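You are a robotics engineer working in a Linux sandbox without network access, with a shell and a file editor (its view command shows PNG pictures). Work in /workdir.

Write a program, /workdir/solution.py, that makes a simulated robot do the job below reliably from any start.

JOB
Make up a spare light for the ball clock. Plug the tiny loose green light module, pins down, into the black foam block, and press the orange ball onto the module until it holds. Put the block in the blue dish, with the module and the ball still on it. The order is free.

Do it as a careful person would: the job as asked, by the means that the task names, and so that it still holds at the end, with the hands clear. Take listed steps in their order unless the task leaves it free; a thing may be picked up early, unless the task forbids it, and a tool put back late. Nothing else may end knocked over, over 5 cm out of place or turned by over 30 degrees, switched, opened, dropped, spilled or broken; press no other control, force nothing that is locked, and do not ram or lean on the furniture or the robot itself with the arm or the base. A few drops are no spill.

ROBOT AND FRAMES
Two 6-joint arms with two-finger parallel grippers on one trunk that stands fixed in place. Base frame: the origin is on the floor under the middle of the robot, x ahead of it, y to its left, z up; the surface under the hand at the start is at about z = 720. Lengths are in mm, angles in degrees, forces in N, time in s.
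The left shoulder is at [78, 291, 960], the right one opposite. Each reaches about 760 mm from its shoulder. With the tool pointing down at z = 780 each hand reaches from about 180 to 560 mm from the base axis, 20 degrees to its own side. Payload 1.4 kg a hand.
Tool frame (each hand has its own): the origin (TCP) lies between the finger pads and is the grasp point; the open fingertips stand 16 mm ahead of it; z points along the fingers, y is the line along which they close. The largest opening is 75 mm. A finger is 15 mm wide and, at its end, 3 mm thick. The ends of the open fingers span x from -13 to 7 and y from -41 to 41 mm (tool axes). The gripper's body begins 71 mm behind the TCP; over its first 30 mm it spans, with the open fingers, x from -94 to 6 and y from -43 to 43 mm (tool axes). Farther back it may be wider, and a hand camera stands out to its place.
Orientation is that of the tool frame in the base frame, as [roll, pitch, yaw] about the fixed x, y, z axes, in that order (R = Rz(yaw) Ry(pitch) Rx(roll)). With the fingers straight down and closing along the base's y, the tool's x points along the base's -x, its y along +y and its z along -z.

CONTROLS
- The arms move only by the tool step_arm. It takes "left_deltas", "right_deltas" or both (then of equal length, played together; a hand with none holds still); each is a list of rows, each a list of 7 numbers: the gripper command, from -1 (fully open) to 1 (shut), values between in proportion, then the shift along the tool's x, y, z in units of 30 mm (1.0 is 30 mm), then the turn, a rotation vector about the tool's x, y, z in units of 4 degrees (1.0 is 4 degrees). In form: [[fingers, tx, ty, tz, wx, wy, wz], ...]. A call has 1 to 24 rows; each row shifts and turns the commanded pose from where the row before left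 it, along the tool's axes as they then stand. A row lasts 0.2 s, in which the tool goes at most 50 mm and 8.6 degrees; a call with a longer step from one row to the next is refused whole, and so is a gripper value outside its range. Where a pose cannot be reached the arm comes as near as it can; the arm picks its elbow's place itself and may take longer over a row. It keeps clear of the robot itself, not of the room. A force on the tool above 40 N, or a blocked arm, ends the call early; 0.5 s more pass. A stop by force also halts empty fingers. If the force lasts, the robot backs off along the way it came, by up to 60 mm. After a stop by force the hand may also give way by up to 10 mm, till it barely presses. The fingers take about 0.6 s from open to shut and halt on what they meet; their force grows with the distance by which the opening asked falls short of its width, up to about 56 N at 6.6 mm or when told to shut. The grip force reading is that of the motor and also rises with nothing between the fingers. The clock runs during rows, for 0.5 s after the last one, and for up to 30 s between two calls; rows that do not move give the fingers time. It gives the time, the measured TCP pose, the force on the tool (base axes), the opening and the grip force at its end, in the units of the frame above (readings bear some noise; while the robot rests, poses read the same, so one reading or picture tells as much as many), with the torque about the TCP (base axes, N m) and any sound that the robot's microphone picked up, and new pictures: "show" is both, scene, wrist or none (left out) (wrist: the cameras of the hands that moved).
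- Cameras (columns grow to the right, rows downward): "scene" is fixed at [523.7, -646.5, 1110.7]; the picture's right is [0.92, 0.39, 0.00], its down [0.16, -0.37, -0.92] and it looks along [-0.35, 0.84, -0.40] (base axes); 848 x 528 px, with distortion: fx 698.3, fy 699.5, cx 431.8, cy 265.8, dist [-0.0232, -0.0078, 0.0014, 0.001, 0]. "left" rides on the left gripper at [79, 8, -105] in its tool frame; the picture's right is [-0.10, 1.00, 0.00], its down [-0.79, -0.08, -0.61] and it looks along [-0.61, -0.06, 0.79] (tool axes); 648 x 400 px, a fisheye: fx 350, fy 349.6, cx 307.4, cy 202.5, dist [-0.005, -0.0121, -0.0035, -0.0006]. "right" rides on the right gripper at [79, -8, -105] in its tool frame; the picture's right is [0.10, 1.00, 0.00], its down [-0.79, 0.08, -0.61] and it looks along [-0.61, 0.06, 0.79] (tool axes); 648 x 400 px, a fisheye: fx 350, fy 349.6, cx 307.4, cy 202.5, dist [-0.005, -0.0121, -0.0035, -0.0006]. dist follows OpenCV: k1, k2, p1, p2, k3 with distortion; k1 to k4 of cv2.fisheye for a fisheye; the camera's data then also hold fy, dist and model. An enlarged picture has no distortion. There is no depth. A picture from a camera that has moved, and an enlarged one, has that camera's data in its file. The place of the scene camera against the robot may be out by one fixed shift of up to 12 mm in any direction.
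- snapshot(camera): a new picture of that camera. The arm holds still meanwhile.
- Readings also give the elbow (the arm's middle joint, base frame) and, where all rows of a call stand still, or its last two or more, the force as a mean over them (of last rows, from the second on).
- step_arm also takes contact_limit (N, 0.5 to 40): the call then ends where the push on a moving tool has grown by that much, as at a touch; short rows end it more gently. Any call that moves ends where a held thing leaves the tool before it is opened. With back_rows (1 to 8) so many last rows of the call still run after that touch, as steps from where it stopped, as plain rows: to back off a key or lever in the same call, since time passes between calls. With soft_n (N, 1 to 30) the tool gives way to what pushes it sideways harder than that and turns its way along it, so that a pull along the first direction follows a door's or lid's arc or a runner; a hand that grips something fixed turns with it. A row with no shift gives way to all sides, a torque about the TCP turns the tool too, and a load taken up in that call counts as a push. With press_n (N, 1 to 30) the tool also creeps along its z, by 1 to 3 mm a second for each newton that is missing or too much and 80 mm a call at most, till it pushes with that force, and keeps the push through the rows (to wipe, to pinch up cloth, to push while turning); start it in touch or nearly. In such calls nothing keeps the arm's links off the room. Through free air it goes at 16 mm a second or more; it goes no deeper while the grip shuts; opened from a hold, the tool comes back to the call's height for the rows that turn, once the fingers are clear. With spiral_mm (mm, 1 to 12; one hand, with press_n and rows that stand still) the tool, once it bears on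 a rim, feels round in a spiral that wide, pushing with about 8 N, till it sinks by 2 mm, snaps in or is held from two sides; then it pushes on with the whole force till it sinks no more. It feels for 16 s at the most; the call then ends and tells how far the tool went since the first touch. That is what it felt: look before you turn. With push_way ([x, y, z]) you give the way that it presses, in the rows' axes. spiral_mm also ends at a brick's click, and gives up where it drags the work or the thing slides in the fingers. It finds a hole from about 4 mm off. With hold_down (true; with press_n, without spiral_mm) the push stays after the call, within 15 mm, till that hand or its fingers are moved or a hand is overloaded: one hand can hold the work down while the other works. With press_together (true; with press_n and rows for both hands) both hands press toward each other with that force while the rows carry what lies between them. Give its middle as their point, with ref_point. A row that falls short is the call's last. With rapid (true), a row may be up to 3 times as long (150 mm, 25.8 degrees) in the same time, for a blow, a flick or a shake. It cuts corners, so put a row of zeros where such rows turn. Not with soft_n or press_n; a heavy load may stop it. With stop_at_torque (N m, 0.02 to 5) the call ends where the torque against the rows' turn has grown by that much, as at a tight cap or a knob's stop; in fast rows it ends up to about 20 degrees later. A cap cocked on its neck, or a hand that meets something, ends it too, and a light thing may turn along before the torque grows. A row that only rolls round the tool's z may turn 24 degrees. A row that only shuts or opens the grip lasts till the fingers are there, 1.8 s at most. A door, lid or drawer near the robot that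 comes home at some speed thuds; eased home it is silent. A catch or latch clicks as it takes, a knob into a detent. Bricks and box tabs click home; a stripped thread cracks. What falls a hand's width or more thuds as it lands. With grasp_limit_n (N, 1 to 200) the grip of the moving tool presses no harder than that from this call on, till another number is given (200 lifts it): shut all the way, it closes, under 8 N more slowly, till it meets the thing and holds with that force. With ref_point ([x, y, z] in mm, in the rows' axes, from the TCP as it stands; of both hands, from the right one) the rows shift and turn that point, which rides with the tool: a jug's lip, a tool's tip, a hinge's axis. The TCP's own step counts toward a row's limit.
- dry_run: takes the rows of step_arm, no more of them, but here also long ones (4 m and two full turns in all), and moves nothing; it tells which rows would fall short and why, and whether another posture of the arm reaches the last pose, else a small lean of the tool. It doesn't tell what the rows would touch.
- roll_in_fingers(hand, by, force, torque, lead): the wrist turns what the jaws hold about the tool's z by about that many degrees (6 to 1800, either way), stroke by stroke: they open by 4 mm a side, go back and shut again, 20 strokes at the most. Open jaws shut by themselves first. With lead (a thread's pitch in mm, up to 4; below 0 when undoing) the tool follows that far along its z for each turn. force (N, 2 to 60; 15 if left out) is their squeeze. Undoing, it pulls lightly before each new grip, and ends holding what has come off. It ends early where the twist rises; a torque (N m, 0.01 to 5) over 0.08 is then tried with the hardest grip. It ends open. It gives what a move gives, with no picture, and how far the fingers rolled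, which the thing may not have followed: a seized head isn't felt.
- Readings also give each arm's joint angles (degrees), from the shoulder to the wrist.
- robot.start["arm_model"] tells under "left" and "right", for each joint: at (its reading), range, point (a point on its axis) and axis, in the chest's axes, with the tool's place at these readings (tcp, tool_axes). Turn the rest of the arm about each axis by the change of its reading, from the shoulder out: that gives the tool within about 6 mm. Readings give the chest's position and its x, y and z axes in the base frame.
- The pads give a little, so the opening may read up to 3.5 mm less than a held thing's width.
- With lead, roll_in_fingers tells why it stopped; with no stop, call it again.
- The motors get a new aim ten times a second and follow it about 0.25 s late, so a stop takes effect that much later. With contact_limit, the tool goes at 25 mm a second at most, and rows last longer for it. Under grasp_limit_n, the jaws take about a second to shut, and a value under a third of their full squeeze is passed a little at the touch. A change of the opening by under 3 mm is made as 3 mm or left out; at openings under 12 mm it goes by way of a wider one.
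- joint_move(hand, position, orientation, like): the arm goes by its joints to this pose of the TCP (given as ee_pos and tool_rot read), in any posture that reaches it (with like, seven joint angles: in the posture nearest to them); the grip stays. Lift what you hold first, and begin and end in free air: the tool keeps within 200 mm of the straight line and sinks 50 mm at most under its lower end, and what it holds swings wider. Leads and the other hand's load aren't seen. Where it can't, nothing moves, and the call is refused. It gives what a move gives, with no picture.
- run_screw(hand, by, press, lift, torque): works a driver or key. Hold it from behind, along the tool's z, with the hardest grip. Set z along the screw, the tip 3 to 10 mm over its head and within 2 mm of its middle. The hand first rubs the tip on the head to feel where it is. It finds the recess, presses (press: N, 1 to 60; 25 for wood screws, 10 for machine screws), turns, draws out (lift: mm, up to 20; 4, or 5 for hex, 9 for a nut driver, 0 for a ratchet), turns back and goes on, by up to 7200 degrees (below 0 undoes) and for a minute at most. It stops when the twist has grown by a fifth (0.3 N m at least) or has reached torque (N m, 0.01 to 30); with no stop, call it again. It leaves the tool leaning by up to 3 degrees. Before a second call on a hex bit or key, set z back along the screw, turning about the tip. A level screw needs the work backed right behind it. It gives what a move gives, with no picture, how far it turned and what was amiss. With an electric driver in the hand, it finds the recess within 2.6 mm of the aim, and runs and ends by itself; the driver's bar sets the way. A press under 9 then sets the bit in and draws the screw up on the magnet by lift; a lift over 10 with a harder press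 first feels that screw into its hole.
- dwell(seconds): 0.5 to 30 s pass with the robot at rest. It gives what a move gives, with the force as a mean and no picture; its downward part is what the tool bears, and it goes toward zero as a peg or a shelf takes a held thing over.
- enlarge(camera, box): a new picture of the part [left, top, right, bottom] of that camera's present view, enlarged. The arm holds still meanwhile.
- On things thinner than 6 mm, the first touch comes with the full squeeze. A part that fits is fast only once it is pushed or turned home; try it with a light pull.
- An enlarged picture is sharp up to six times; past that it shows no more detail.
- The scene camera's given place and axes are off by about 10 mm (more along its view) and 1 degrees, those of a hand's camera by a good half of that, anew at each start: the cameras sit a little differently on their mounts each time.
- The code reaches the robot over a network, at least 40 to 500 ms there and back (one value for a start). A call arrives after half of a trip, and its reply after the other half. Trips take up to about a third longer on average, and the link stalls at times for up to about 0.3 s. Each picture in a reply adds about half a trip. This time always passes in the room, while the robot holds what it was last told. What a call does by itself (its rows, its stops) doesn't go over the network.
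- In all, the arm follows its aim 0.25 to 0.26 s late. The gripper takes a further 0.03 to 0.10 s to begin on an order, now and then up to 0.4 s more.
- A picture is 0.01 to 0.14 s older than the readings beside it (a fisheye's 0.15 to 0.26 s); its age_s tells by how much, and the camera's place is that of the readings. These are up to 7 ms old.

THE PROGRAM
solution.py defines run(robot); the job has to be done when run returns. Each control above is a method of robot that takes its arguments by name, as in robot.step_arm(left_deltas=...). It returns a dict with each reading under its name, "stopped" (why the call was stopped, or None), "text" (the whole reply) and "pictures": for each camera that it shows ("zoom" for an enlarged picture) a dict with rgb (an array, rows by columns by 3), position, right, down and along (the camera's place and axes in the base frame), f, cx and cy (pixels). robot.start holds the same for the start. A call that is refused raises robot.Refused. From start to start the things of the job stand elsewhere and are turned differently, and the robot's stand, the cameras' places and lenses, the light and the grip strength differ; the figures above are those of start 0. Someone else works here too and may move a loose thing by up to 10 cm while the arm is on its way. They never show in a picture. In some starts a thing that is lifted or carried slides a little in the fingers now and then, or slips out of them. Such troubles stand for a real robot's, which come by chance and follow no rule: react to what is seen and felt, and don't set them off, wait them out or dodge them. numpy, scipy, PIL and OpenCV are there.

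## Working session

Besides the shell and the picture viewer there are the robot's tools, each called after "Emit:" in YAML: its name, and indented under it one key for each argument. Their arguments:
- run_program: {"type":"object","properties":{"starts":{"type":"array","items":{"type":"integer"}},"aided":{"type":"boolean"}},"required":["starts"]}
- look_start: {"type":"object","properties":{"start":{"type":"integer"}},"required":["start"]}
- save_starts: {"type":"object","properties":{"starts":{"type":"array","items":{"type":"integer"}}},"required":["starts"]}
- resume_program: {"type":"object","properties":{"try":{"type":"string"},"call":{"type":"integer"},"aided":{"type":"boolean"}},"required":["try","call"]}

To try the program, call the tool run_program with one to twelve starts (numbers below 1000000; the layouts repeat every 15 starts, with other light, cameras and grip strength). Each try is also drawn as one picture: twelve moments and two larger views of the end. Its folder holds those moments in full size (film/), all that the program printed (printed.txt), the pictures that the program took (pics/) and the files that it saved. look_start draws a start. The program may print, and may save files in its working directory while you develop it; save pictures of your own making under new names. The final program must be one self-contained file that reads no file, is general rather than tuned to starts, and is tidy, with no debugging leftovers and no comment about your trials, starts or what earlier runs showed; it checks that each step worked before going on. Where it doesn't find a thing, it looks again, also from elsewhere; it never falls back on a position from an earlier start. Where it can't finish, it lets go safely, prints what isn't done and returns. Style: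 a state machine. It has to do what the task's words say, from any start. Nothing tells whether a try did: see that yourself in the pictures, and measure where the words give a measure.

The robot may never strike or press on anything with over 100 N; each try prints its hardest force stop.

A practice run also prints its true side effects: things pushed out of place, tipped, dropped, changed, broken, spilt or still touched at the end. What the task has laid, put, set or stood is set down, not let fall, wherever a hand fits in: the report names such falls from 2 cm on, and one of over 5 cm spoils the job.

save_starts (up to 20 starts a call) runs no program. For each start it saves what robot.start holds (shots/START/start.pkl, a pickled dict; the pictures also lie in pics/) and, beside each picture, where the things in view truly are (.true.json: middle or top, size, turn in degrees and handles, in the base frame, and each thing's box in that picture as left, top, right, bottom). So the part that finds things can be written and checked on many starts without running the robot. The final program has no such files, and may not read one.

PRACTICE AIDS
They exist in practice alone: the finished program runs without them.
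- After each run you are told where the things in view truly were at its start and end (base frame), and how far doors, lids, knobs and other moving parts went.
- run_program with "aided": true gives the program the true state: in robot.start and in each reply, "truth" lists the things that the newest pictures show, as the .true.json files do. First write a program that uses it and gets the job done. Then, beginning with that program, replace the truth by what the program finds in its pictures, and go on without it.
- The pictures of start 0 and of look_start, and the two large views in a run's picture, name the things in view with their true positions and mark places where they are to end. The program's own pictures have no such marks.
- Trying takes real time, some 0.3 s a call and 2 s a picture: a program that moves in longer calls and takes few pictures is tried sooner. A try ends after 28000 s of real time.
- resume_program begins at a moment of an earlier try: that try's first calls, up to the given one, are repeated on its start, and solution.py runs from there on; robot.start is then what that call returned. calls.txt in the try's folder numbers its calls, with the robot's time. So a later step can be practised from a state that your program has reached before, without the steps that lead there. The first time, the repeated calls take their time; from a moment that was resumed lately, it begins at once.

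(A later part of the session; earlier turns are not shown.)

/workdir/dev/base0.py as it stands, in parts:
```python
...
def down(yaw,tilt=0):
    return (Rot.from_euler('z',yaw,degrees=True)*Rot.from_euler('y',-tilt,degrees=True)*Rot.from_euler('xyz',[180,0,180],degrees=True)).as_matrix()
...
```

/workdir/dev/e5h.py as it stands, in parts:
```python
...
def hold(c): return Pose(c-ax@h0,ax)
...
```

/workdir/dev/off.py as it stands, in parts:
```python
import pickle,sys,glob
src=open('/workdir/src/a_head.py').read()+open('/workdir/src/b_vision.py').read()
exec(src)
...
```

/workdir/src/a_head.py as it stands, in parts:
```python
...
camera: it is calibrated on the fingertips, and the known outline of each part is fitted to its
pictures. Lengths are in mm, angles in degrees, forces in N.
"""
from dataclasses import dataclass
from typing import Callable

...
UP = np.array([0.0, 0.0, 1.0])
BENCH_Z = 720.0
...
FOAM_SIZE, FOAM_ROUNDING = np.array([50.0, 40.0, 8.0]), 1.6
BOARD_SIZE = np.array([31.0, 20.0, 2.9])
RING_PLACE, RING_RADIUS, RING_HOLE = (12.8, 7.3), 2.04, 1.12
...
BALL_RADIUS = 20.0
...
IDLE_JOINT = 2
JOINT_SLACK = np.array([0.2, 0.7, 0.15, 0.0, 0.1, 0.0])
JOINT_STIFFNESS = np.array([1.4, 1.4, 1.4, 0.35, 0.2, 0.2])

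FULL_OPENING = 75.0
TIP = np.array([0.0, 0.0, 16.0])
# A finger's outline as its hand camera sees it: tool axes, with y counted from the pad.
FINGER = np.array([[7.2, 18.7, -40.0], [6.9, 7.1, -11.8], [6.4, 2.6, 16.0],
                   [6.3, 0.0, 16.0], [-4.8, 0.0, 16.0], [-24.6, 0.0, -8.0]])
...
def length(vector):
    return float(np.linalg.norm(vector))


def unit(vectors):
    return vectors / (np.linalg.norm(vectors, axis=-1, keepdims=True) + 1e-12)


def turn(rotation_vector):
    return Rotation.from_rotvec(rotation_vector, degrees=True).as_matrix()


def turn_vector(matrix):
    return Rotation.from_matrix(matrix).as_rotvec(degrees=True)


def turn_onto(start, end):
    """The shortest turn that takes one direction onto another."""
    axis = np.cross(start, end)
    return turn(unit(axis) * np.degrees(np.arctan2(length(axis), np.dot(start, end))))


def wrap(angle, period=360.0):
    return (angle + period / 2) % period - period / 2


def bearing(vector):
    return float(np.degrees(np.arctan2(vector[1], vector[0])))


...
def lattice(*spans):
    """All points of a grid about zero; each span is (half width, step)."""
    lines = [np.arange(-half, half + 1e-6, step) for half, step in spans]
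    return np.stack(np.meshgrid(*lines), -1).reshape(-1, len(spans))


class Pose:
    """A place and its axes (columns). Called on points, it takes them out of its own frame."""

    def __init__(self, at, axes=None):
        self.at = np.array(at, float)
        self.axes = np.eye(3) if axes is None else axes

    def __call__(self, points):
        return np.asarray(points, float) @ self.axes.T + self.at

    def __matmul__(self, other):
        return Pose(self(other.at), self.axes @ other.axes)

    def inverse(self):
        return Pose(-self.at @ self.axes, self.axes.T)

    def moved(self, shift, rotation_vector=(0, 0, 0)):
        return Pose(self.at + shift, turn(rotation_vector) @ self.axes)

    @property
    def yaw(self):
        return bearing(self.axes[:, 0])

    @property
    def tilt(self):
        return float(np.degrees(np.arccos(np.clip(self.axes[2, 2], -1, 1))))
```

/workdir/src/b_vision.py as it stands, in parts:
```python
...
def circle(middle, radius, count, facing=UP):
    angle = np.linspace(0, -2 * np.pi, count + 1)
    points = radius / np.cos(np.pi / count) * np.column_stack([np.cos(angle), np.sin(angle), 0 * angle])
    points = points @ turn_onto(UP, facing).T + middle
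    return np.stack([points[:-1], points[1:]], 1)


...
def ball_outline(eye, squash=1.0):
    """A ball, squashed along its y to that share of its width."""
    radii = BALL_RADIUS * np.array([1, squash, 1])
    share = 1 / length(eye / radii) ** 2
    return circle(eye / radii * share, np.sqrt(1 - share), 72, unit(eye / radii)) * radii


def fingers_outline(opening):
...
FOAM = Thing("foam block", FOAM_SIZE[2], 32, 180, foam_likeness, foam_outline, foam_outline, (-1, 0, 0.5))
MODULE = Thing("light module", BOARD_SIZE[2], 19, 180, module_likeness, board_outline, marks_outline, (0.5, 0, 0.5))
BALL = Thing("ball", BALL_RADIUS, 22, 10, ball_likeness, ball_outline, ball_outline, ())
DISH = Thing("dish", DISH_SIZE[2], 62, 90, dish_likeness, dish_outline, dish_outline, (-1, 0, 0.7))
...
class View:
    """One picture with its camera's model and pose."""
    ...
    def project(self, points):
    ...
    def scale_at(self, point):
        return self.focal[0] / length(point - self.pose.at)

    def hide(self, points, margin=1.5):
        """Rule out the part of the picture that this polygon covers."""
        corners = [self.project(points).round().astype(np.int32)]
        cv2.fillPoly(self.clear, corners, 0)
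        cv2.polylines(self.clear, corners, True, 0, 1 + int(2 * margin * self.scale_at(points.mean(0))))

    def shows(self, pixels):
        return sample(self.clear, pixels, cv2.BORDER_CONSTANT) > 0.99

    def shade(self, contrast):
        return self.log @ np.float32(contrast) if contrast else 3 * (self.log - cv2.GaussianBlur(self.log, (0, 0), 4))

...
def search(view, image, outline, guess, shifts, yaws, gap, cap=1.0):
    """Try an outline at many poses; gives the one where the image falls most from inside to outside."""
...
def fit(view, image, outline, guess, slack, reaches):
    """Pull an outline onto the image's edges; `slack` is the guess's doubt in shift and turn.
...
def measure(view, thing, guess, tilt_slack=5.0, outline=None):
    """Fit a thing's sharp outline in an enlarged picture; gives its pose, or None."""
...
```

```bash
cd /workdir; cp -r src src_v0; cat > src/c_hand.py <<'EOF'
# ---------------------------------------------------------------- arms

class Setback(Exception):
    """A step did not work out."""


def pointing(heading, slant=0.0):
    """Tool axes with the fingers down, slanted toward the heading, and closing across it."""
    return turn(heading * UP) @ turn([0, 180 - slant, 0])


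class Hand:
    """One arm with its gripper and camera."""

    def __init__(self, robot, side):
        self.robot, self.side, self.reply = robot, side, robot.start
        self.model = robot.start["arm_model"][side]
        self.shoulder = np.add(self.model["point"][0], robot.start["chest position"])
        self.droop = np.eye(3)
        self.command = self.read_pose
        self.eye = self.pose.inverse() @ View(robot.start["pictures"][side]).pose
        self.calibrated = False
        self.grip = 0.0

    def reading(self, name):
        return np.array(self.reply[f"{self.side}_{name}"], float)

    @property
    def read_pose(self):
        return Pose(self.reading("ee_pos"), Rotation.from_euler("xyz", self.reading("tool_rot"), degrees=True).as_matrix())

    @property
    def pose(self):
        return self.corrected(self.read_pose)

    @property
    def opening(self):
        return float(self.reading("width"))

    def lean(self, point):
        """How the tool truly leans against its readings when it is at this point."""
        swing = turn(self.facing(point) * UP)
        return swing @ self.droop @ swing.T

    def corrected(self, pose):
        return Pose(pose.at, self.lean(pose.at) @ pose.axes)

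    def level(self, flat):
        """Take a thing that lies flat as a spirit level; gives its pose as seen after that."""
        fix, at = turn_onto(flat.axes[:, 2], UP), self.pose.at
        swing = turn(self.facing(at) * UP)
        self.droop = swing.T @ fix @ swing @ self.droop
        return flat.turned(fix, at)

    def facing(self, point):
        return bearing(point - self.shoulder)

    def distance(self, points):
        return np.linalg.norm((points - self.shoulder)[..., :2], axis=-1)

    def heading(self, pose):
        ahead = self.facing(pose.at)
        return ahead + wrap(bearing(pose.axes[:, 1]) - 90 - ahead)

    def heading_for(self, pose, period):
        """The easiest of the headings that line up with a thing; in a close call, the present one."""
        easiest = self.facing(pose.at) + 0.15 * (self.heading(self.pose) - self.facing(self.pose.at))
        return easiest + wrap(pose.yaw - easiest, period)

    def bent(self, change):
        """The tool's shift and turn when the joints turn by so much from where they are."""
        model, tools = self.model, []
        for angles in self.reading("joint angles") + np.outer([0, 1], np.insert(change, IDLE_JOINT, 0)):
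            link = Pose([0, 0, 0])
            for point, axis, angle in zip(model["point"], model["axis"], angles - model["at"]):
                link = link @ Pose([0, 0, 0]).turned(turn(np.multiply(axis, angle)), point)
            tools.append(link @ Pose(model["tcp"]))
        return np.append(tools[1].at - tools[0].at, turn_vector(tools[1].axes @ tools[0].axes.T))

    def jacobian(self):
        return np.array([self.bent(change) for change in np.eye(6) / 100]) * 100

    def give(self, push):
        """How far each joint gives under a push straight down."""
        return -push * np.degrees(self.jacobian()[:, 2]) / 1000 / JOINT_STIFFNESS

    def rows(self, path):
        """The rows that lead the command through these poses, and where they leave it."""
        rows, command = [], self.command
        for pose in path:
            step = command.inverse() @ Pose(pose.at, self.lean(pose.at).T @ pose.axes)
            rows.append([self.grip, *map(float, step.at / 30), *map(float, turn_vector(step.axes) / 4)])
            command = command @ Pose(step.at, turn(turn_vector(step.axes)))
        return {f"{self.side}_deltas": rows}, command

    def reaches(self, path):
        return f"{self.side} hand would fall short" not in self.robot.dry_run(**self.rows(path)[0])

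    def follow(self, path, **options):
        for first in range(0, len(path), 24):
            rows, command = self.rows(path[first:first + 24])
            self.reply = self.robot.step_arm(**rows, **options)
            trouble = self.reply["stopped"] or ("out of reach" in self.reply["text"] and "a pose is out of reach")
            self.command = self.read_pose if trouble else command
            TRACE(self, rows, options)
            if trouble:
                raise Setback(trouble)

    def move(self, target, speed=120.0):
        start = self.corrected(self.command)
        swing = self.heading(target) - self.heading(start)
        rest = turn_vector(start.axes.T @ turn(-swing * UP) @ target.axes)
        count = int(np.ceil(max(length(target.at - start.at) / (0.2 * speed), np.hypot(swing, length(rest)) / 6, 1)))
        self.follow([Pose(start.at + share * (target.at - start.at), turn(share * swing * UP) @ start.axes @ turn(share * rest))
                     for share in np.arange(1, count + 1) / count] + [target])

    def nudge(self, target, push=0.0, speed=30.0):
        """Go to a near pose, leading each joint by its slack and by what the push bends it."""
        pose, give = self.pose, self.give(push)
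        way = np.linalg.solve(self.jacobian().T, np.append(target.at - pose.at, turn_vector(target.axes @ pose.axes.T)))
        lead = np.clip(5 * (way + give), -JOINT_SLACK, JOINT_SLACK) + give
        self.move(target.moved(*np.split(self.bent(way + lead) - self.bent(way), 2)), speed)

    def settle(self, target, tolerance=1.0, tries=5):
        aim = target
        for _ in range(tries):
            self.nudge(aim)
            miss = target.at - self.pose.at
            if length(miss * [1, 1, 0.6]) < tolerance:
                return
            aim = aim.moved(0.3 * miss)

    def push_along(self, path, push):
        lead = np.split(self.bent(self.give(push)), 2)
        self.follow([pose.moved(*lead) for pose in path])

    def back_off(self, distance):
        self.nudge(self.pose @ Pose([0, 0, -distance]), speed=60)

    def park(self, lookout):
        """Go to a lookout; the joint move there ties the command to a known pose again."""
        x, y, z, heading = lookout
        side = np.sign(self.shoulder[1])
        pose = Pose([x, side * y, z], pointing(side * heading))
        if length(pose.at - self.command.at) < 1:
            return
        self.move(self.corrected(pose), 180)
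        angles = Rotation.from_matrix(pose.axes).as_euler("xyz", degrees=True)
        self.reply = self.robot.joint_move(hand=self.side, position=pose.at.tolist(), orientation=angles.tolist(),
                                           like=self.reading("joint angles").tolist())
        self.command = pose
        TRACE(self, {0: []}, {})

    def open_to(self, opening):
        self.grip = float(np.clip(1 - 2 * opening / FULL_OPENING, -1, 1))
        self.follow([self.corrected(self.command)] * 3)

    def shut(self, force):
        self.grip = 1.0
        self.follow([self.corrected(self.command)] * 5, grasp_limit_n=force)

    def view_of(self, picture):
        view, tool = View(picture, self.pose @ self.eye), self.pose
        finger = np.vstack([[8, 30, -65], FINGER, [-60, 0, -33], [-60, 30, -70]]) + [0, self.opening / 2, 0]
        for side in (1, -1):
            view.hide(tool(finger * [1, side, 1]), 0.7)
        view.hide(tool([[-38, -80, -38], [-38, 0, -38], [-38, 80, -38], [-38, 80, -110], [-38, -80, -110]]))
        return view

    def snapshot(self):
        return self.view_of(self.robot.snapshot(camera=self.side)["pictures"][self.side])

    def enlargement(self, point, radius):
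        wide = View(self.robot.start["pictures"][self.side], self.pose @ self.eye)
        size = np.array(wide.rgb.shape[1::-1])
        half = np.clip(radius * wide.scale_at(point), 45, 190)
        middle = np.clip(wide.project(point), half, size - half)
        box = [int(edge) for edge in (*(middle - half), *(middle + half))]
        return self.robot.enlarge(camera=self.side, box=box)["pictures"]["zoom"]

    def zoom(self, point, radius):
        return self.view_of(self.enlargement(point, radius))

    def calibrate(self):
        """Find where the camera sits on the hand from where it sees the fingers."""
        view = View(self.enlargement(self.pose([0, 0, -5]), 48), self.pose @ self.eye)
        image, fingers = view.shade((-0.5, -0.3, -0.2)), fingers_outline(self.opening)
        shifts = lattice((20, 1.25), (20, 1.25), (20, 4)) @ view.pose.axes.T
        tool, _ = search(view, image, lambda eye: fingers, self.pose, shifts, [0], 1.4, 0.3)
        tool, support = fit(view, image, lambda eye: fingers, tool, np.array([9, 9, 9, 1, 1, 1]), (2.5, 1.5, 0.8, 0.5))
        NOTE("calibrated", self.side, support, (tool.inverse() @ view.pose).at)
        if support < 0.6:
            raise Setback(f"the {self.side} camera cannot make out its fingers")
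        self.eye, self.calibrated = tool.inverse() @ view.pose, True


EOF
python - <<'EOF'
s=open('/workdir/src/a_head.py').read()
s=s.replace('''    @property
    def yaw(self):''','''    def turned(self, rotation, pivot):
        return Pose(pivot + rotation @ (self.at - pivot), rotation @ self.axes)

    @property
    def yaw(self):''')
s=s.replace("BOARD_SIZE = np.array([31.0, 20.0, 2.9])","BOARD_SIZE = np.array([31.0, 20.0, 3.1])")
s=s.replace('''FULL_OPENING = 75.0
TIP = np.array([0.0, 0.0, 16.0])
''','''# Where the left hand goes to look over the bench: x, y, z and heading. The right one mirrors it.
LOOKOUTS = ((250, 220, 940, -20), (330, 140, 940, 0), (380, 260, 900, -55), (215, 170, 930, 0))
CARRY_HEIGHT = 40.0
EASY_REACH = 440.0
MOST_SETBACKS = 12

FULL_OPENING = 75.0
''')
open('/workdir/src/a_head.py','w').write(s)
EOF
cat > src/d_job.py <<'EOF'
# ---------------------------------------------------------------- handling

@dataclass(frozen=True)
class Grasp:
    hold: tuple      # the thing's origin in the tool frame
    period: float    # the turn after which the same grasp serves again
    opening: float
    force: float
    width: float     # a smaller opening means that the thing is not held


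GRASPS = {FOAM: Grasp((0, 0, 9), 90, 68, 7, 28),
          MODULE: Grasp((0, 0, 13.3), 180, 31, 15, 17),
          BALL: Grasp((-3, 0, 6), 1, 58, 7, 28)}


def apart(points, other):
    return np.linalg.norm((points - other)[..., :2], axis=-1)


def off_track(point, start, end):
    """How far a point lies beside the straight way from start to end."""
    way = (end - start) * [1, 1, 0]
    share = np.clip(np.sum((point - start) * way, -1, keepdims=True) / (np.sum(way * way, -1, keepdims=True) + 1e-9), 0, 1)
    return apart(start + share * way, point)


class Workbench:
    """What is known about the things, and the ways of looking at, carrying and joining them."""

    def __init__(self, robot):
        self.robot = robot
        self.hands = [Hand(robot, side) for side in ("left", "right")]
        self.hand = self.hands[0]
        self.places = {}        # where each thing was last seen at rest
        self.stack = [FOAM]     # the parts that hold together, from the bottom up
        self.held = None        # the thing between the fingers
        self.hold = None        # its pose in the tool frame
        self.pickup = None      # the tool's readings where it was taken

    def base(self, thing):
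        """How high over the bench a thing rests."""
        return sum(part.height for part in self.stack[:self.stack.index(thing)]) if thing in self.stack else 0.0

    def nearest_hand(self, *points):
        return min(self.hands, key=lambda hand: hand.distance(np.array(points)).max())

    # ---- looking

    def locate(self, things):
        """Find things roughly, by what the three cameras agree on."""
        views = [hand.snapshot() for hand in self.hands] + [View(self.robot.snapshot(camera="scene")["pictures"]["scene"])]
        for thing in things:
            hits = [hit for hit in (spot(view, thing, base=self.base(thing)) for view in views) if hit[0]]
            NOTE("locate", thing.name, [(pose.at[:2], round(score, 2)) for pose, score in hits])
            groups = [[hit for hit in hits if apart(hit[0].at, pose.at) < 70] for pose, _ in hits]
            group = max(groups, key=lambda group: sum(score for _, score in group), default=[])
            if sum(score for _, score in group) < 0.85:
                raise Setback(f"the {thing.name} is not in sight")
            self.places[thing] = Pose(np.mean([pose.at for pose, _ in group], 0), max(group, key=lambda hit: hit[1])[0].axes)

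    def held_outline(self, eye):
        if self.held is BALL:
            return ball_outline(eye, min(1.0, (self.hand.opening + 0.6) / (2 * BALL_RADIUS)))
        return self.held.sharp_outline(eye)

    def past_load(self, view):
        """The view with what the hand carries ruled out."""
        if self.held:
            pose = self.hand.pose @ self.hold
            view.hide(pose(self.held.outline(pose.inverse()(view.pose.at))[:, 0]))
        return view

    def sight(self, thing):
        """Look at a thing from close by with the working hand; gives how far it is from where it was thought to be."""
        hand, guess = self.hand, self.places[thing]
        pose, _ = spot(self.past_load(hand.snapshot()), thing, guess.at, base=guess.at[2] - thing.height - BENCH_Z)
        pose = pose and measure(self.past_load(hand.zoom(pose.at, thing.radius + 8)), thing, pose, 5 if thing is MODULE else 2)
        if pose is None:
            self.locate([thing])
            return np.inf
        self.places[thing] = hand.level(pose) if thing is MODULE else pose
        return apart(pose.at, guess.at)

    def check_hold(self, view=None):
        """Make sure that the thing is still between the fingers, and measure how it sits there."""
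        hand, pose = self.hand, self.hand.pose @ self.hold
        if hand.opening < GRASPS[self.held].width:
            raise Setback(f"the {self.held.name} is not between the fingers")
        if self.held is not FOAM:
            pose = measure(view or hand.zoom(pose.at, 30), self.held, pose, 0.01 if self.held is BALL else 5, self.held_outline)
            if pose is None:
                raise Setback(f"the {self.held.name} has shifted in the fingers")
            self.hold = hand.pose.inverse() @ pose
            NOTE("hold", self.hold.at, turn_vector(self.hold.axes))

    def foam_under_hand(self, guess):
        """Measure the held part and the foam block below it in one picture; gives the block's pose, or None."""
        view = self.hand.zoom((guess.at + self.hand.pose(self.hold.at)) / 2, 44)
        self.check_hold(view)
        return measure(self.past_load(view), FOAM, guess, 0.4)

    # ---- carrying

    def grasp_pose(self, thing, slant, at=None):
        pose, grasp = self.places[thing], GRASPS[thing]
        heading = self.hand.heading_for(pose, grasp.period)
        at = pose.at if at is None else at
        axes = pointing(heading + self.hand.facing(at) - self.hand.facing(pose.at), slant)
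        return Pose(at - axes @ grasp.hold, axes)

    def least_slant(self, thing, goal):
        """The most upright grasp that leaves some reach to spare, both where the thing is and at its goal."""
        hand, at = self.hand, self.places[thing].at
        for slant in range(0, 46, 5):
            ends = [self.grasp_pose(thing, slant, end) for end in (at, np.append(goal[:2], at[2]))]
            beyond = [end.moved(turn(hand.facing(end.at) * UP) @ [35, 0, CARRY_HEIGHT]) for end in ends]
            if hand.reaches([ends[0] @ Pose([0, 0, -90])] + beyond):
                return slant
        raise Setback(f"the {thing.name} is out of reach")

    def close_in(self, thing, slant):
        """Bring the open fingers round a thing, looking at it on the way; false if it was not where it seemed."""
        hand = self.hand
        for gap, tolerance in ((90, 50), (45, 12)):
            hand.move(self.grasp_pose(thing, slant) @ Pose([0, 0, -gap]))
            if self.sight(thing) > tolerance:
                return False
        hand.open_to(GRASPS[thing].opening)
        hand.settle(self.grasp_pose(thing, slant) @ Pose([0, 0, -10 - thing.height]), 2.0)
        if self.sight(thing) > 7:
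            return False
        hand.nudge(self.grasp_pose(thing, slant) @ Pose([0, 0, -5]))
        hand.settle(self.grasp_pose(thing, slant), 1.0 if thing is MODULE else 1.8)
        return True

    def pick(self, thing, goal):
        self.hand = hand = self.nearest_hand(self.places[thing].at, goal)
        for _ in range(5):
            slant = self.least_slant(thing, goal)
            NOTE("slant", slant)
            if self.close_in(thing, slant):
                break
            hand.back_off(max(0.0, self.places[thing].at[2] + 80 - hand.pose.at[2]))
        else:
            raise Setback(f"the hand cannot get to the {thing.name}")
        hand.shut(GRASPS[thing].force)
        self.held, self.pickup = thing, hand.read_pose
        axes = hand.pose.axes if thing is BALL else turn(hand.heading(hand.pose) * UP)
        self.hold = hand.pose.inverse() @ Pose(self.places[thing].at, axes)
        self.check_hold()

    def carrying_to(self, point):
        """The tool's pose that has the held thing at this point, as upright as it was taken."""
        hand = self.hand
        swing = hand.facing(point) - hand.facing(self.pickup(self.hold.at))
        axes = hand.lean(point) @ turn(swing * UP) @ self.pickup.axes
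        return Pose(point - axes @ self.hold.at, axes)

    def carry(self, goal):
        """Take the held thing to over a point, just high enough to clear what is in the way."""
        hand, start = self.hand, self.hand.pose(self.hold.at)
        over_ball = self.held is not BALL and off_track(self.places[BALL].at, start, goal) < 80
        height = self.pickup(self.hold.at)[2] + CARRY_HEIGHT + 18 * over_ball
        if start[2] < height - 12:
            hand.nudge(hand.pose.moved((height - start[2]) * UP))
        hand.move(self.carrying_to(np.append(goal[:2], height)), 70)
        self.check_hold()

    def bring_to(self, target):
        """Carry the held thing to beside its target, where it does not hide it, and look at that."""
        hand = self.hand
        for _ in range(5):
            at = self.places[target].at
            across = turn(hand.heading(self.carrying_to(at)) * UP)
            side = np.sign((hand.pose.at - at) @ across[:, 1])
            self.carry(at + across @ [15, side * (target.radius + 30), 0])
            if self.sight(target) < 45:
                return
        raise Setback(f"the {target.name} is not where it seemed to be")

    def set_down(self, tool):
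        """Lower the held thing to this pose and on until it is borne, then let go of it."""
        hand = self.hand
        hand.settle(tool.moved(6 * UP), 2.5)
        for depth in range(4, 21, 4):
            hand.nudge(tool.moved(-depth * UP), 0.5)
            if hand.pose.at[2] > tool.at[2] - depth + 3:
                break
        self.let_go()

    def let_go(self):
        self.held = None
        self.hand.open_to(max(self.hand.opening + 18, 38))
        self.hand.back_off(70)

    def work_spot(self):
        """A free place for the foam block that both hands reach with ease; None if its own place will do."""
        at = self.places[FOAM].at
        spots = np.vstack([at, lattice((120, 10), (150, 10), (0, 1)) + [360, 0, at[2]]])
        reach = np.max([hand.distance(spots) - 30 * (hand is not self.nearest_hand(self.places[MODULE].at))
                        for hand in self.hands], 0)
        cost = np.maximum(reach - EASY_REACH + 20, 0) + 0.1 * apart(spots, at)
        for thing in (MODULE, BALL, DISH):
            cost += 3 * np.maximum(thing.radius + 75 - apart(spots, self.places[thing].at), 0)
        NOTE("spot", at, cost[0], spots[cost.argmin()], cost.min())
        return spots[cost.argmin()] if cost.min() < cost[0] - 35 else None

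    # ---- joining

    def seat(self, foam):
        """Where the held part's origin is when it is home on the block."""
        return foam.at + (MODULE.height + BALL.height * (self.held is BALL)) * UP

    def over_seat(self, foam, shift):
        point = self.seat(foam) + shift
        if self.held is BALL:
            return self.carrying_to(point)
        return Pose(point, turn(self.hand.heading_for(foam, 180) * UP)) @ self.hold.inverse()

    def compare(self, guess):
        """Gives the block's pose, and how far the held part is from its seat on it."""
        foam = self.foam_under_hand(guess)
        if foam is None:
            raise Setback("the foam block is no longer under the hand")
        gap = self.hand.pose(self.hold.at) - self.seat(foam)
        NOTE("gap", gap @ turn(self.hand.facing(foam.at) * UP))
        return foam, gap

    def join(self, foam, hover, push_home):
        """Land the held part on the block and push it home, until a light pull lifts the block with it."""
        hand, trim = self.hand, np.zeros(3)
        for attempt in range(8):
            hand.settle(self.over_seat(foam, hover * UP), 1.5)
            rest, (foam, gap) = foam, self.compare(foam)
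            if attempt and length(gap) < 1.6 and foam.at[2] > rest.at[2] + 3:
                self.stack.append(self.held)
                self.places[self.held] = Pose(self.seat(rest), rest.axes)
                self.places[FOAM] = rest
                return self.set_down(self.over_seat(rest, 0))
            hand.nudge(self.over_seat(foam, trim), 0.8)
            foam, gap = self.compare(foam)
            trim = np.clip(trim - 0.4 * gap * [1, 1, 0], -2, 2)
            foam = push_home(foam, gap, 6 + attempt)
        raise Setback(f"the {self.held.name} does not go home")

    def push_module_home(self, foam, gap, push):
        if length(gap[:2]) < 1.5:
            self.hand.push_along([self.hand.pose] * 4, 1.5 * push)
        return foam

    def work_ball_home(self, foam, gap, push):
        """The hole fits the lamp's collar closely: dip its overhanging side beside the collar, draw that
        against the collar while twisting, and set the ball upright over it."""
        hand = self.hand
        for _ in range(3):
            if not 1.1 < gap[2] < 3.2:
                break
            tool = self.carrying_to(hand.pose(self.hold.at))
            hole, over = tool(self.hold.at) - BALL_RADIUS * UP, unit(gap * [1, 1, 0])
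            hand.push_along([tool.turned(turn(dip * np.cross(UP, over)) @ turn(twist * UP), hole).moved(-5 * over)
                             for dip, twist in WIGGLE], push)
            foam, gap = self.compare(foam)
        return foam


# ---------------------------------------------------------------- state machine

class State(Enum):
    SURVEY = auto()
    FETCH_FOAM = auto()
    PICK_MODULE = auto()
    PLUG_MODULE = auto()
    PICK_BALL = auto()
    PRESS_BALL = auto()
    PICK_LIGHT = auto()
    PUT_IN_DISH = auto()
    CHECK = auto()
    RECOVER = auto()
    DONE = auto()
    GIVE_UP = auto()


class Job(Workbench):
    """Each state is the method of its name; it checks its own work and gives the next state."""

    def __init__(self, robot):
        super().__init__(robot)
        self.setbacks = 0
        self.fetched = False

    def survey(self):
        for hand in sorted(self.hands, key=lambda hand: hand is not self.hand):
            hand.park(LOOKOUTS[self.setbacks % len(LOOKOUTS)])
            if not hand.calibrated:
                hand.calibrate()
        self.locate([thing for thing in (FOAM, MODULE, BALL, DISH) if thing not in self.stack[:-1]])
        if BALL in self.stack:
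            return State.PICK_LIGHT
        if MODULE in self.stack:
            return State.PICK_BALL
        return State.PICK_MODULE if self.fetched or self.work_spot() is None else State.FETCH_FOAM

    def fetch_foam(self):
        spot = self.work_spot()
        self.pick(FOAM, spot)
        self.carry(spot)
        self.set_down(self.carrying_to(np.append(spot[:2], self.places[FOAM].at[2])))
        self.fetched = True
        return State.SURVEY

    def pick_module(self):
        self.pick(MODULE, self.places[FOAM].at)
        return State.PLUG_MODULE

    def plug_module(self):
        self.bring_to(FOAM)
        foam = self.places[FOAM]
        self.hand.move(self.over_seat(foam, 25 * UP), 70)
        self.hand.settle(self.over_seat(foam, 14 * UP), 3.0)
        self.join(self.compare(foam)[0], 7, self.push_module_home)
        return State.SURVEY

    def pick_ball(self):
        self.pick(BALL, self.places[MODULE].at)
        return State.PRESS_BALL

    def press_ball(self):
        self.bring_to(MODULE)
        foam = self.places[MODULE].moved(-MODULE.height * UP)
        self.carry(foam.at)
        self.hand.settle(self.over_seat(foam, 14 * UP), 3.0)
        self.hand.shut(25)
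        self.join(self.compare(foam)[0], 11, self.work_ball_home)
        return State.SURVEY

    def pick_light(self):
        self.pick(BALL, self.places[DISH].at)
        self.hand.shut(20)
        return State.PUT_IN_DISH

    def put_in_dish(self):
        self.bring_to(DISH)
        dish = self.places[DISH]
        self.carry(dish.at)
        self.set_down(self.carrying_to(dish.at + (self.base(BALL) + BALL.height + 1 - DISH.height) * UP))
        return State.CHECK

    def check(self):
        self.hand.back_off(50)
        self.places[BALL] = self.places[DISH].moved(10 * UP)
        self.sight(DISH)
        self.sight(BALL)
        NOTE("check", self.places[BALL].at - self.places[DISH].at)
        return State.DONE

    def recover(self):
        self.let_go()
        return State.GIVE_UP

    def run(self):
        state = State.SURVEY
        while state not in (State.DONE, State.GIVE_UP):
            try:
                NOTE("STATE", state.name)
                state = getattr(self, state.name.lower())()
            except (Setback, self.robot.Refused) as trouble:
                print(f"{state.name}: {trouble}")
                self.setbacks += 1
                state = State.RECOVER if self.setbacks < MOST_SETBACKS else State.GIVE_UP
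        print(state.name)


def run(robot):
    Job(robot).run()
EOF
python - <<'EOF'
s=open('/workdir/src/a_head.py').read()
s=s.replace("from typing import Callable","from enum import Enum, auto\nfrom typing import Callable")
s=s.replace("MOST_SETBACKS = 12\n","""MOST_SETBACKS = 12
# The dips and twists that work the ball onto the module.
WIGGLE = ([(4, 0)] + [(8, twist) for twist in (0, 8, 16, 8, 0, -8, -16, -8) * 2]
          + [(8, 0), (6, 4), (4, -4), (2, 4), (0, -4), (-2, 4), (0, 0)])
""")
open('/workdir/src/a_head.py','w').write(s)
EOF
cat > dev/dbg.py <<'EOF'
np.set_printoptions(precision=1,suppress=True,linewidth=200)
_N=[0]; _F=[]; _T={}; _O=open('trace.txt','w',buffering=1)
def NOTE(*a): print(*a,file=_O)
def DEBUG(v,th,outline,pose,sup):
    im=cv2.cvtColor((255*(v.rgb/255.)**.7).astype('u1'),cv2.COLOR_RGB2BGR)
    uv=v.project(pose(outline(pose.inverse()(v.pose.at))).mean(1))
    for p,s in zip(uv,v.shows(uv)):
        if np.abs(p).max()<5000: cv2.circle(im,(int(p[0]*16),int(p[1]*16)),28,(255,0,255) if s else (0,255,255),-1,cv2.LINE_AA,4)
    _N[0]+=1; _F.append((cv2.imencode('.png',v.rgb)[1],v.pose.at,v.pose.axes,v.focal,v.middle,cv2.imencode('.png',v.clear.astype('u1'))[1],th.name,pose.at,pose.axes,sup)); cv2.imwrite(f'fit_{_N[0]:03d}.jpg',im)
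    NOTE(f'   fit{_N[0]} {th.name} sup {sup:.2f} at {pose.at} yaw {pose.yaw:.1f} tilt {pose.tilt:.1f}')
def TRUE(r):
    for o in r.get('truth') or []:
        if o['centre'][0]<690 and o['name'] in ('black foam block','light module from the foam block','ping pong ball','blue dish'):
            s=(o['centre'],o.get('yaw'),o.get('tilt'))
            if _T.get(o['name'])!=s: NOTE('      TRUE',o['name'][:12],*s,o.get('foot_top_z'))
            _T[o['name']]=s
def TRACE(h,rows,options):
    r=h.reply
    extra={k:v for k,v in r.items() if not k.startswith(('left_','right_','chest','truth','pict','text','time','stopped')) and 'joints allow' not in k}
    NOTE(f" {h.side[0]} t{r['time']} n{len(list(rows.values())[0])} at{h.pose.at} lead{h.command.at-h.pose.at} Fz{h.reading('wrist_force')[2]} w{h.opening} g{h.reading('gripper_force')}",options or '',r['stopped'] or '',extra or '')
    TRUE(r)
EOF
cat > dev/tail.py <<'EOF'
_run=run
def run(robot):
    TRUE(robot.start)
    try: _run(robot)
    finally:
        import pickle; pickle.dump(_F,open('fits.pkl','wb'))
EOF
cat > build.sh <<'EOF'
#!/bin/bash
cd /workdir
if [ "$1" = final ]; then
  cat src/a_head.py src/b_vision.py src/c_hand.py src/d_job.py | grep -v -E '^\s*(NOTE|TRACE|DEBUG)\(' > solution.py
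else
  cat src/a_head.py dev/dbg.py src/b_vision.py src/c_hand.py src/d_job.py dev/tail.py > solution.py
fi
python -m py_compile solution.py && wc -l solution.py
EOF
chmod +x build.sh; ./build.sh
```

```text
977 solution.py
```

Emit:
run_program:
  starts: [0,1,2]
  aided: true

```text
start 0: the program ran to its end; ended at 10 s after 11 calls; force stops 0; side effects: none; picture: runs/033_start0/film.png
truly, at the start (base frame, mm): black foam block middle [396.0, 63.0, 724.0], turned -21.0 degrees; light module from the foam block middle [271.0, 194.0, 724.0], turned 134.0 degrees; blue dish middle [351.0, -160.0, 731.0], turned -145.0 degrees; ping pong ball middle [480.0, -40.0, 740.0], turned -90.0 degrees; tester contact slider middle [497.0, 279.0, 745.0], slid to -0.0 (shut 0.0, open 12.0); cell tester middle [515.0, 310.0, 733.0], turned -90.0 degrees; green carrier board middle [545.0, -355.0, 757.0], turned -86.0 degrees; sleeve offcut middle [622.0, -240.0, 757.0], turned -98.0 degrees; offcut tin middle [635.0, -245.0, 761.0], turned -84.0 degrees; alkaline cell middle [468.0, 440.0, 729.0], turned -90.0 degrees; alkaline cell middle [488.0, 440.0, 729.0], turned -90.0 degrees; small cell tray middle [500.0, 440.0, 726.0], turned -90.0 degrees; rechargeable cell middle [508.0, 440.0, 729.0], turned -90.0 degrees; rechargeable cell middle [528.0, 440.0, 729.0], turned -90.0 degrees
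truly, at the end (base frame, mm): black foam block middle [396.0, 63.0, 724.0], turned -21.0 degrees; light module from the foam block middle [271.0, 194.0, 724.0], turned 134.0 degrees; blue dish middle [351.0, -160.0, 731.0], turned -145.0 degrees; ping pong ball middle [480.0, -40.0, 740.0], turned -90.0 degrees; tester contact slider middle [497.0, 279.0, 745.0], slid to -0.0 (shut 0.0, open 12.0); green carrier board middle [545.0, -355.0, 757.0], turned -86.0 degrees; cell tester middle [515.0, 310.0, 733.0], turned -90.0 degrees; sleeve offcut middle [622.0, -240.0, 757.0], turned -98.0 degrees; alkaline cell middle [468.0, 440.0, 729.0], turned -90.0 degrees; offcut tin middle [635.0, -245.0, 761.0], turned -84.0 degrees; alkaline cell middle [488.0, 440.0, 729.0], turned -90.0 degrees; small cell tray middle [500.0, 440.0, 726.0], turned -90.0 degrees; rechargeable cell middle [508.0, 440.0, 729.0], turned -90.0 degrees
truly, parts that move: tester contact slider slides from 0 (shut) to 12 (open) mm: -0 at the start, -0 to -0 on the way, -0 at the end
SURVEY: the ball is not in sight
GIVE_UP

start 1: the program ran to its end; ended at 75 s after 67 calls; force stops 0; side effects: none; picture: runs/033_start1/film.png
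truly, at the start (base frame, mm): black foam block middle [475.0, 58.0, 724.0], turned -63.0 degrees; light module from the foam block middle [339.0, 164.0, 724.0], turned 78.0 degrees; blue dish middle [329.0, -182.0, 731.0], turned -127.0 degrees; tester contact slider middle [547.0, 278.0, 745.0], slid to -0.0 (shut 0.0, open 12.0); ping pong ball middle [530.0, -40.0, 740.0], turned -90.0 degrees; cell tester middle [565.0, 310.0, 733.0], turned -90.0 degrees; green carrier board middle [595.0, -355.0, 757.0], turned -86.0 degrees; alkaline cell middle [518.0, 440.0, 729.0], turned -90.0 degrees; alkaline cell middle [538.0, 440.0, 729.0], turned -90.0 degrees
truly, at the end (base frame, mm): black foam block middle [369.0, 25.0, 724.0], turned -74.0 degrees; light module from the foam block middle [329.0, 92.0, 724.0], turned 66.0 degrees; blue dish middle [329.0, -182.0, 731.0], turned -127.0 degrees; ping pong ball middle [530.0, -40.0, 740.0], turned -90.0 degrees; tester contact slider middle [547.0, 278.0, 745.0], slid to -0.0 (shut 0.0, open 12.0); cell tester middle [565.0, 310.0, 733.0], turned -90.0 degrees; green carrier board middle [595.0, -355.0, 757.0], turned -86.0 degrees
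truly, parts that move: tester contact slider slides from 0 (shut) to 12 (open) mm: -0 at the start, -0 to -0 on the way, -0 at the end
PLUG_MODULE: stopped in row 8 (left hand): the held thing left the tool; the commanded pose is now the measured one
GIVE_UP

start 2: the program ran to its end; ended at 230 s after 203 calls; force stops 0; side effects: none; picture: runs/033_start2/film.png
truly, at the start (base frame, mm): black foam block middle [430.0, 14.0, 724.0], turned 63.0 degrees; light module from the foam block middle [372.0, 194.0, 724.0], turned 170.0 degrees; blue dish middle [243.0, -95.0, 731.0], turned 16.0 degrees; tester contact slider middle [497.0, 228.0, 745.0], slid to -0.0 (shut 0.0, open 12.0); ping pong ball middle [480.0, -90.0, 740.0], turned -90.0 degrees; cell tester middle [515.0, 260.0, 733.0], turned -90.0 degrees; alkaline cell middle [468.0, 390.0, 729.0], turned -90.0 degrees; alkaline cell middle [488.0, 390.0, 729.0], turned -90.0 degrees; small cell tray middle [500.0, 390.0, 726.0], turned -90.0 degrees; rechargeable cell middle [508.0, 390.0, 729.0], turned -90.0 degrees; rechargeable cell middle [528.0, 390.0, 729.0], turned -90.0 degrees; green carrier board middle [545.0, -405.0, 757.0], turned -86.0 degrees; offcut tin middle [635.0, -295.0, 761.0], turned -84.0 degrees
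truly, at the end (base frame, mm): black foam block middle [245.0, -92.0, 726.0], turned 60.0 degrees; light module from the foam block middle [245.0, -92.0, 734.0], turned 60.0 degrees; blue dish middle [243.0, -95.0, 731.0], turned 16.0 degrees; ping pong ball middle [245.0, -92.0, 753.0], turned -68.0 degrees; tester contact slider middle [497.0, 228.0, 745.0], slid to -0.0 (shut 0.0, open 12.0); cell tester middle [515.0, 260.0, 733.0], turned -90.0 degrees; alkaline cell middle [468.0, 390.0, 729.0], turned -90.0 degrees; alkaline cell middle [488.0, 390.0, 729.0], turned -90.0 degrees; small cell tray middle [500.0, 390.0, 726.0], turned -90.0 degrees; rechargeable cell middle [508.0, 390.0, 729.0], turned -90.0 degrees; rechargeable cell middle [528.0, 390.0, 729.0], turned -90.0 degrees; sponge middle [500.0, 505.0, 736.0]; green carrier board middle [545.0, -405.0, 757.0], turned -86.0 degrees
truly, parts that move: tester contact slider slides from 0 (shut) to 12 (open) mm: -0 at the start, -0 to -0 on the way, -0 at the end; third right parts cabinet drawer slides from 0 (shut) to 125 (open) mm: 0 at the start, 0 to 0 on the way, 0 at the end; second right parts cabinet drawer slides from 0 (shut) to 125 (open) mm: 0 at the start, 0 to 0 on the way, 0 at the end; bottom right parts cabinet drawer slides from 0 (shut) to 125 (open) mm: 0 at the start, 0 to 0 on the way, 0 at the end
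DONE
```

```bash
cd /workdir; grep -v TRUE runs/033_start2/trace.txt | cut -c1-110 | grep -v -E "^ [lr] t.*g[0-9.]+ *$" | head -120
```

```text
STATE SURVEY
calibrated left 0.9761904761904762 [ 72.8   4.8 -99.4]
calibrated right 0.9523809523809523 [  81.5   -4.  -108. ]
locate foam block [(array([700. , 371.6]), 0.67), (array([442.8,  20.4]), 1.0)]
locate light module [(array([370. , 195.4]), 1.0), (array([379.8, 203.2]), 0.96), (array([394.2, 197.6]), 1.0)
locate ball [(array([476.9, -90.8]), 1.0), (array([490.5, -78. ]), 0.74)]
locate dish [(array([ 264.1, -101.3]), 1.0), (array([242.6, -87.9]), 1.0), (array([257.1, -81.8]), 1.0)]
spot [442.8  20.4 725.6] 54.18393104267466 [370.   20.  725.6] 7.284117327366655
STATE FETCH_FOAM
spot [442.8  20.4 725.6] 54.18393104267466 [370.   20.  725.6] 7.284117327366655
slant 5
   fit1 foam block sup 1.00 at [428.5   5.7 728.6] yaw 67.2 tilt 2.2
   fit2 foam block sup 1.00 at [427.    7.2 727.9] yaw 67.1 tilt 2.5
   fit3 foam block sup 1.00 at [426.7   8.  728.1] yaw 67.1 tilt 2.5
 l t22.0 n5 at[425.6   7.3 737.9] lead[-1.9  1.1 -5.8] Fz2.4 w49.5 g7.5 {'grasp_limit_n': 7}  
STATE SURVEY
locate foam block [(array([376.8,  34. ]), 1.0), (array([386.7,  33.2]), 1.0)]
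locate light module [(array([369.4, 196.3]), 1.0), (array([379.3, 203.9]), 0.98), (array([394.5, 197.7]), 1.0)
locate ball [(array([478.1, -89.1]), 1.0), (array([490.7, -78.2]), 0.59)]
locate dish [(array([ 264.4, -100.5]), 1.0), (array([243.3, -87. ]), 1.0), (array([256.6, -82.1]), 1.0)]
STATE PICK_MODULE
slant 0
   fit4 light module sup 1.00 at [372.8 190.3 721. ] yaw -5.7 tilt 1.0
   fit5 light module sup 1.00 at [371.1 190.  721. ] yaw -6.0 tilt 0.3
   fit6 light module sup 1.00 at [370.8 191.4 721.3] yaw -5.9 tilt 0.1
 l t60.4 n5 at[369.4 191.7 735.3] lead[ 2.4  0.2 -5.1] Fz2.6 w19.1 g16.3 {'grasp_limit_n': 15}  
   fit7 light module sup 1.00 at [371.  191.6 720.8] yaw -5.9 tilt 0.1
hold [-1.8  0.  14.4] [ -0.1 179.    0.1]
STATE PLUG_MODULE
   fit8 light module sup 1.00 at [423.4  83.4 764. ] yaw -17.4 tilt 0.7
hold [-1.8 -0.  14.5] [ -0.2 179.    0.1]
   fit9 foam block sup 0.98 at [373.1  19.9 727.9] yaw 63.3 tilt 0.1
   fit10 light module sup 0.96 at [371.8  20.5 745.5] yaw -116.7 tilt 0.2
hold [-1.8 -0.  14.4] [ -0.2 179.1   0.2]
   fit11 foam block sup 1.00 at [365.7  24.6 727. ] yaw 63.3 tilt 0.1
gap [ 7.3  1.  15.4]
   fit12 light module sup 1.00 at [364.8  25.8 736.4] yaw -116.8 tilt 0.4
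hold [-1.8 -0.  14.5] [ -0.2 179.2   0.2]
   fit13 foam block sup 1.00 at [365.7  25.5 727.5] yaw 63.4 tilt 0.1
gap [-0.9 -0.4  5.8]
   fit14 light module sup 1.00 at [364.   28.4 730. ] yaw -116.6 tilt 0.3
hold [-1.7 -0.  14.3] [ -0.3 179.1   0.2]
   fit15 foam block sup 1.00 at [366.8  26.4 727.3] yaw 63.5 tilt 0.4
gap [-3.4 -0.4 -0.4]
   fit16 light module sup 1.00 at [366.4  26.3 737. ] yaw -116.6 tilt 0.2
hold [-1.8 -0.  14.5] [ -0.3 179.2   0.1]
   fit17 foam block sup 1.00 at [367.   25.6 728.5] yaw 63.5 tilt 0.5
gap [-0.9  0.1  5.4]
   fit18 light module sup 1.00 at [367.9  25.3 732.1] yaw -116.5 tilt 0.1
hold [-1.8 -0.  14.4] [ -0.3 179.1   0.2]
   fit19 foam block sup 1.00 at [366.9  26.4 727.2] yaw 63.6 tilt 0.6
gap [ 1.5 -0.1  1.8]
   fit20 light module sup 1.00 at [366.1  26.9 737.6] yaw -116.5 tilt 0.0
hold [-1.8 -0.  14.5] [ -0.3 179.2   0.2]
   fit21 foam block sup 1.00 at [367.2  26.3 728.1] yaw 63.7 tilt 0.7
gap [-1.3 -0.3  6.5]
   fit22 light module sup 1.00 at [365.7  27.9 730.6] yaw -116.4 tilt 0.4
hold [-1.8 -0.1 14.5] [ -0.4 179.1   0.3]
   fit23 foam block sup 1.00 at [367.1  26.9 727.1] yaw 63.7 tilt 0.7
gap [-1.7 -0.2  0.4]
   fit24 light module sup 1.00 at [366.4  28.  736.8] yaw -116.4 tilt 0.3
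hold [-1.8 -0.  14.5] [ -0.4 179.1   0.3]
   fit25 foam block sup 1.00 at [367.1  27.  727.4] yaw 63.7 tilt 0.7
gap [-1.3  0.3  6.3]
   fit26 light module sup 1.00 at [366.8  27.5 730.8] yaw -116.4 tilt 0.2
hold [-1.8 -0.  14.4] [ -0.4 179.1   0.3]
   fit27 foam block sup 1.00 at [367.2  26.8 727.4] yaw 63.7 tilt 0.5
gap [-0.8  0.3  0.3]
 l t99.2 n4 at[364.9  28.4 742.5] lead[-20.9  13.9 -29.3] Fz10.5 w19.1 g15.9   {'heard': 'snap'}
   fit28 light module sup 1.00 at [365.9  27.  737.4] yaw -116.5 tilt 0.3
hold [-1.8 -0.  14.4] [ -0.4 179.1   0.2]
   fit29 foam block sup 1.00 at [366.   27.2 734.7] yaw 63.7 tilt 0.5
gap [ 0.1 -0.2 -0.4]
STATE SURVEY
locate light module [(array([516. , 301.9]), 0.76), (array([374. ,  35.4]), 0.87), (array([394.5,  40.8]), 1.0
locate ball [(array([476.3, -88.6]), 1.0), (array([491.1, -77.8]), 0.71)]
locate dish [(array([260.8, -95.9]), 1.0), (array([242. , -86.7]), 1.0), (array([256.6, -81.9]), 1.0)]
STATE PICK_BALL
slant 5
   fit30 ball sup 0.99 at [478.5 -84.7 738.1] yaw 4.4 tilt 0.2
   fit31 ball sup 1.00 at [478.7 -85.1 738.4] yaw -2.5 tilt 0.0
   fit32 ball sup 1.00 at [479.3 -86.3 738.4] yaw 8.0 tilt 1.0
 r t135.7 n5 at[476.5 -87.8 743.6] lead[-0.2 -1.9 -4.1] Fz1.9 w35.5 g4.7 {'grasp_limit_n': 7}  
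   fit33 ball sup 1.00 at [478.9 -86.5 738.5] yaw -153.0 tilt 175.1
hold [-2.3  0.1  5.3] [-0. -0.  0.]
STATE PRESS_BALL
   fit34 ball sup 1.00 at [431.7  16.8 782.1] yaw -139.8 tilt 174.3
hold [-2.7  0.1  5.8] [-0. -0.  0.]
   fit35 light module sup 0.82 at [369.8  36.1 733.9] yaw 59.5 tilt 1.6
   fit36 ball sup 0.96 at [368.8  32.4 771.8] yaw -133.0 tilt 175.7
hold [-2.4  0.1  5.5] [-0. -0.  0.]
 r t148.3 n5 at[367.   32.8 769.8] lead[-1.2 -1.3 -4.1] Fz0.6 w38.6 g22.3 {'grasp_limit_n': 25}  
   fit37 ball sup 0.86 at [368.7  34.4 764.9] yaw -132.7 tilt 175.0
hold [-2.  -0.   5.1] [-0. -0.  0.]
   fit38 foam block sup 1.00 at [369.2  35.2 729. ] yaw 59.4 tilt 0.0
gap [-0.9 -0.1 12.8]
   fit39 ball sup 0.84 at [369.5  35.5 764.7] yaw -132.8 tilt 174.8
hold [-2.   0.   5.1] [-0. -0.  0.]
   fit40 foam block sup 1.00 at [369.3  34.9 729.1] yaw 59.3 tilt 0.0
gap [ 0.6  0.3 12.5]
   fit41 ball sup 0.96 at [368.2  35.2 753.1] yaw -132.7 tilt 174.7
hold [-1.9  0.   5. ] [-0. -0.  0.]
   fit42 foam block sup 1.00 at [368.9  35.4 728.2] yaw 59.3 tilt 0.1
gap [-0.7  0.4  1.9]
 r t157.5 n24 at[369.7  32.9 756. ] lead[ -5.6  -5.5 -15.2] Fz5.4 w38.6 g21.9   {'heard': 'snap'}
   fit43 ball sup 0.88 at [371.4  34.6 751.1] yaw -131.7 tilt 175.3
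hold [-2.   0.   5.1] [-0. -0.  0.]
   fit44 foam block sup 1.00 at [371.8  35.2 727.9] yaw 58.4 tilt 0.1
gap [-0.7 -0.1  0. ]
   fit45 ball sup 0.90 at [371.9  34.3 761.5] yaw -132.7 tilt 174.9
hold [-2.   0.   5.1] [-0. -0.  0.]
   fit46 foam block sup 0.87 at [370.9  33.  738. ] yaw 57.2 tilt 0.2
gap [1.7 0.2 0.4]
   fit47 ball sup 0.92 at [370.6  33.  759.2] yaw -132.8 tilt 175.0
hold [-2.   0.1  5. ] [-0. -0.  0.]
   fit48 foam block sup 0.87 at [369.7  32.1 735.5] yaw 57.4 tilt 0.1
gap [ 1.2 -0.   0.6]
   fit49 ball sup 0.90 at [369.8  31.8 768.3] yaw -132.9 tilt 174.8
hold [-2.   0.   5.1] [-0. -0.  0.]
   fit50 foam block sup 0.88 at [367.6  28.9 744.6] yaw 57.2 tilt 0.1
```

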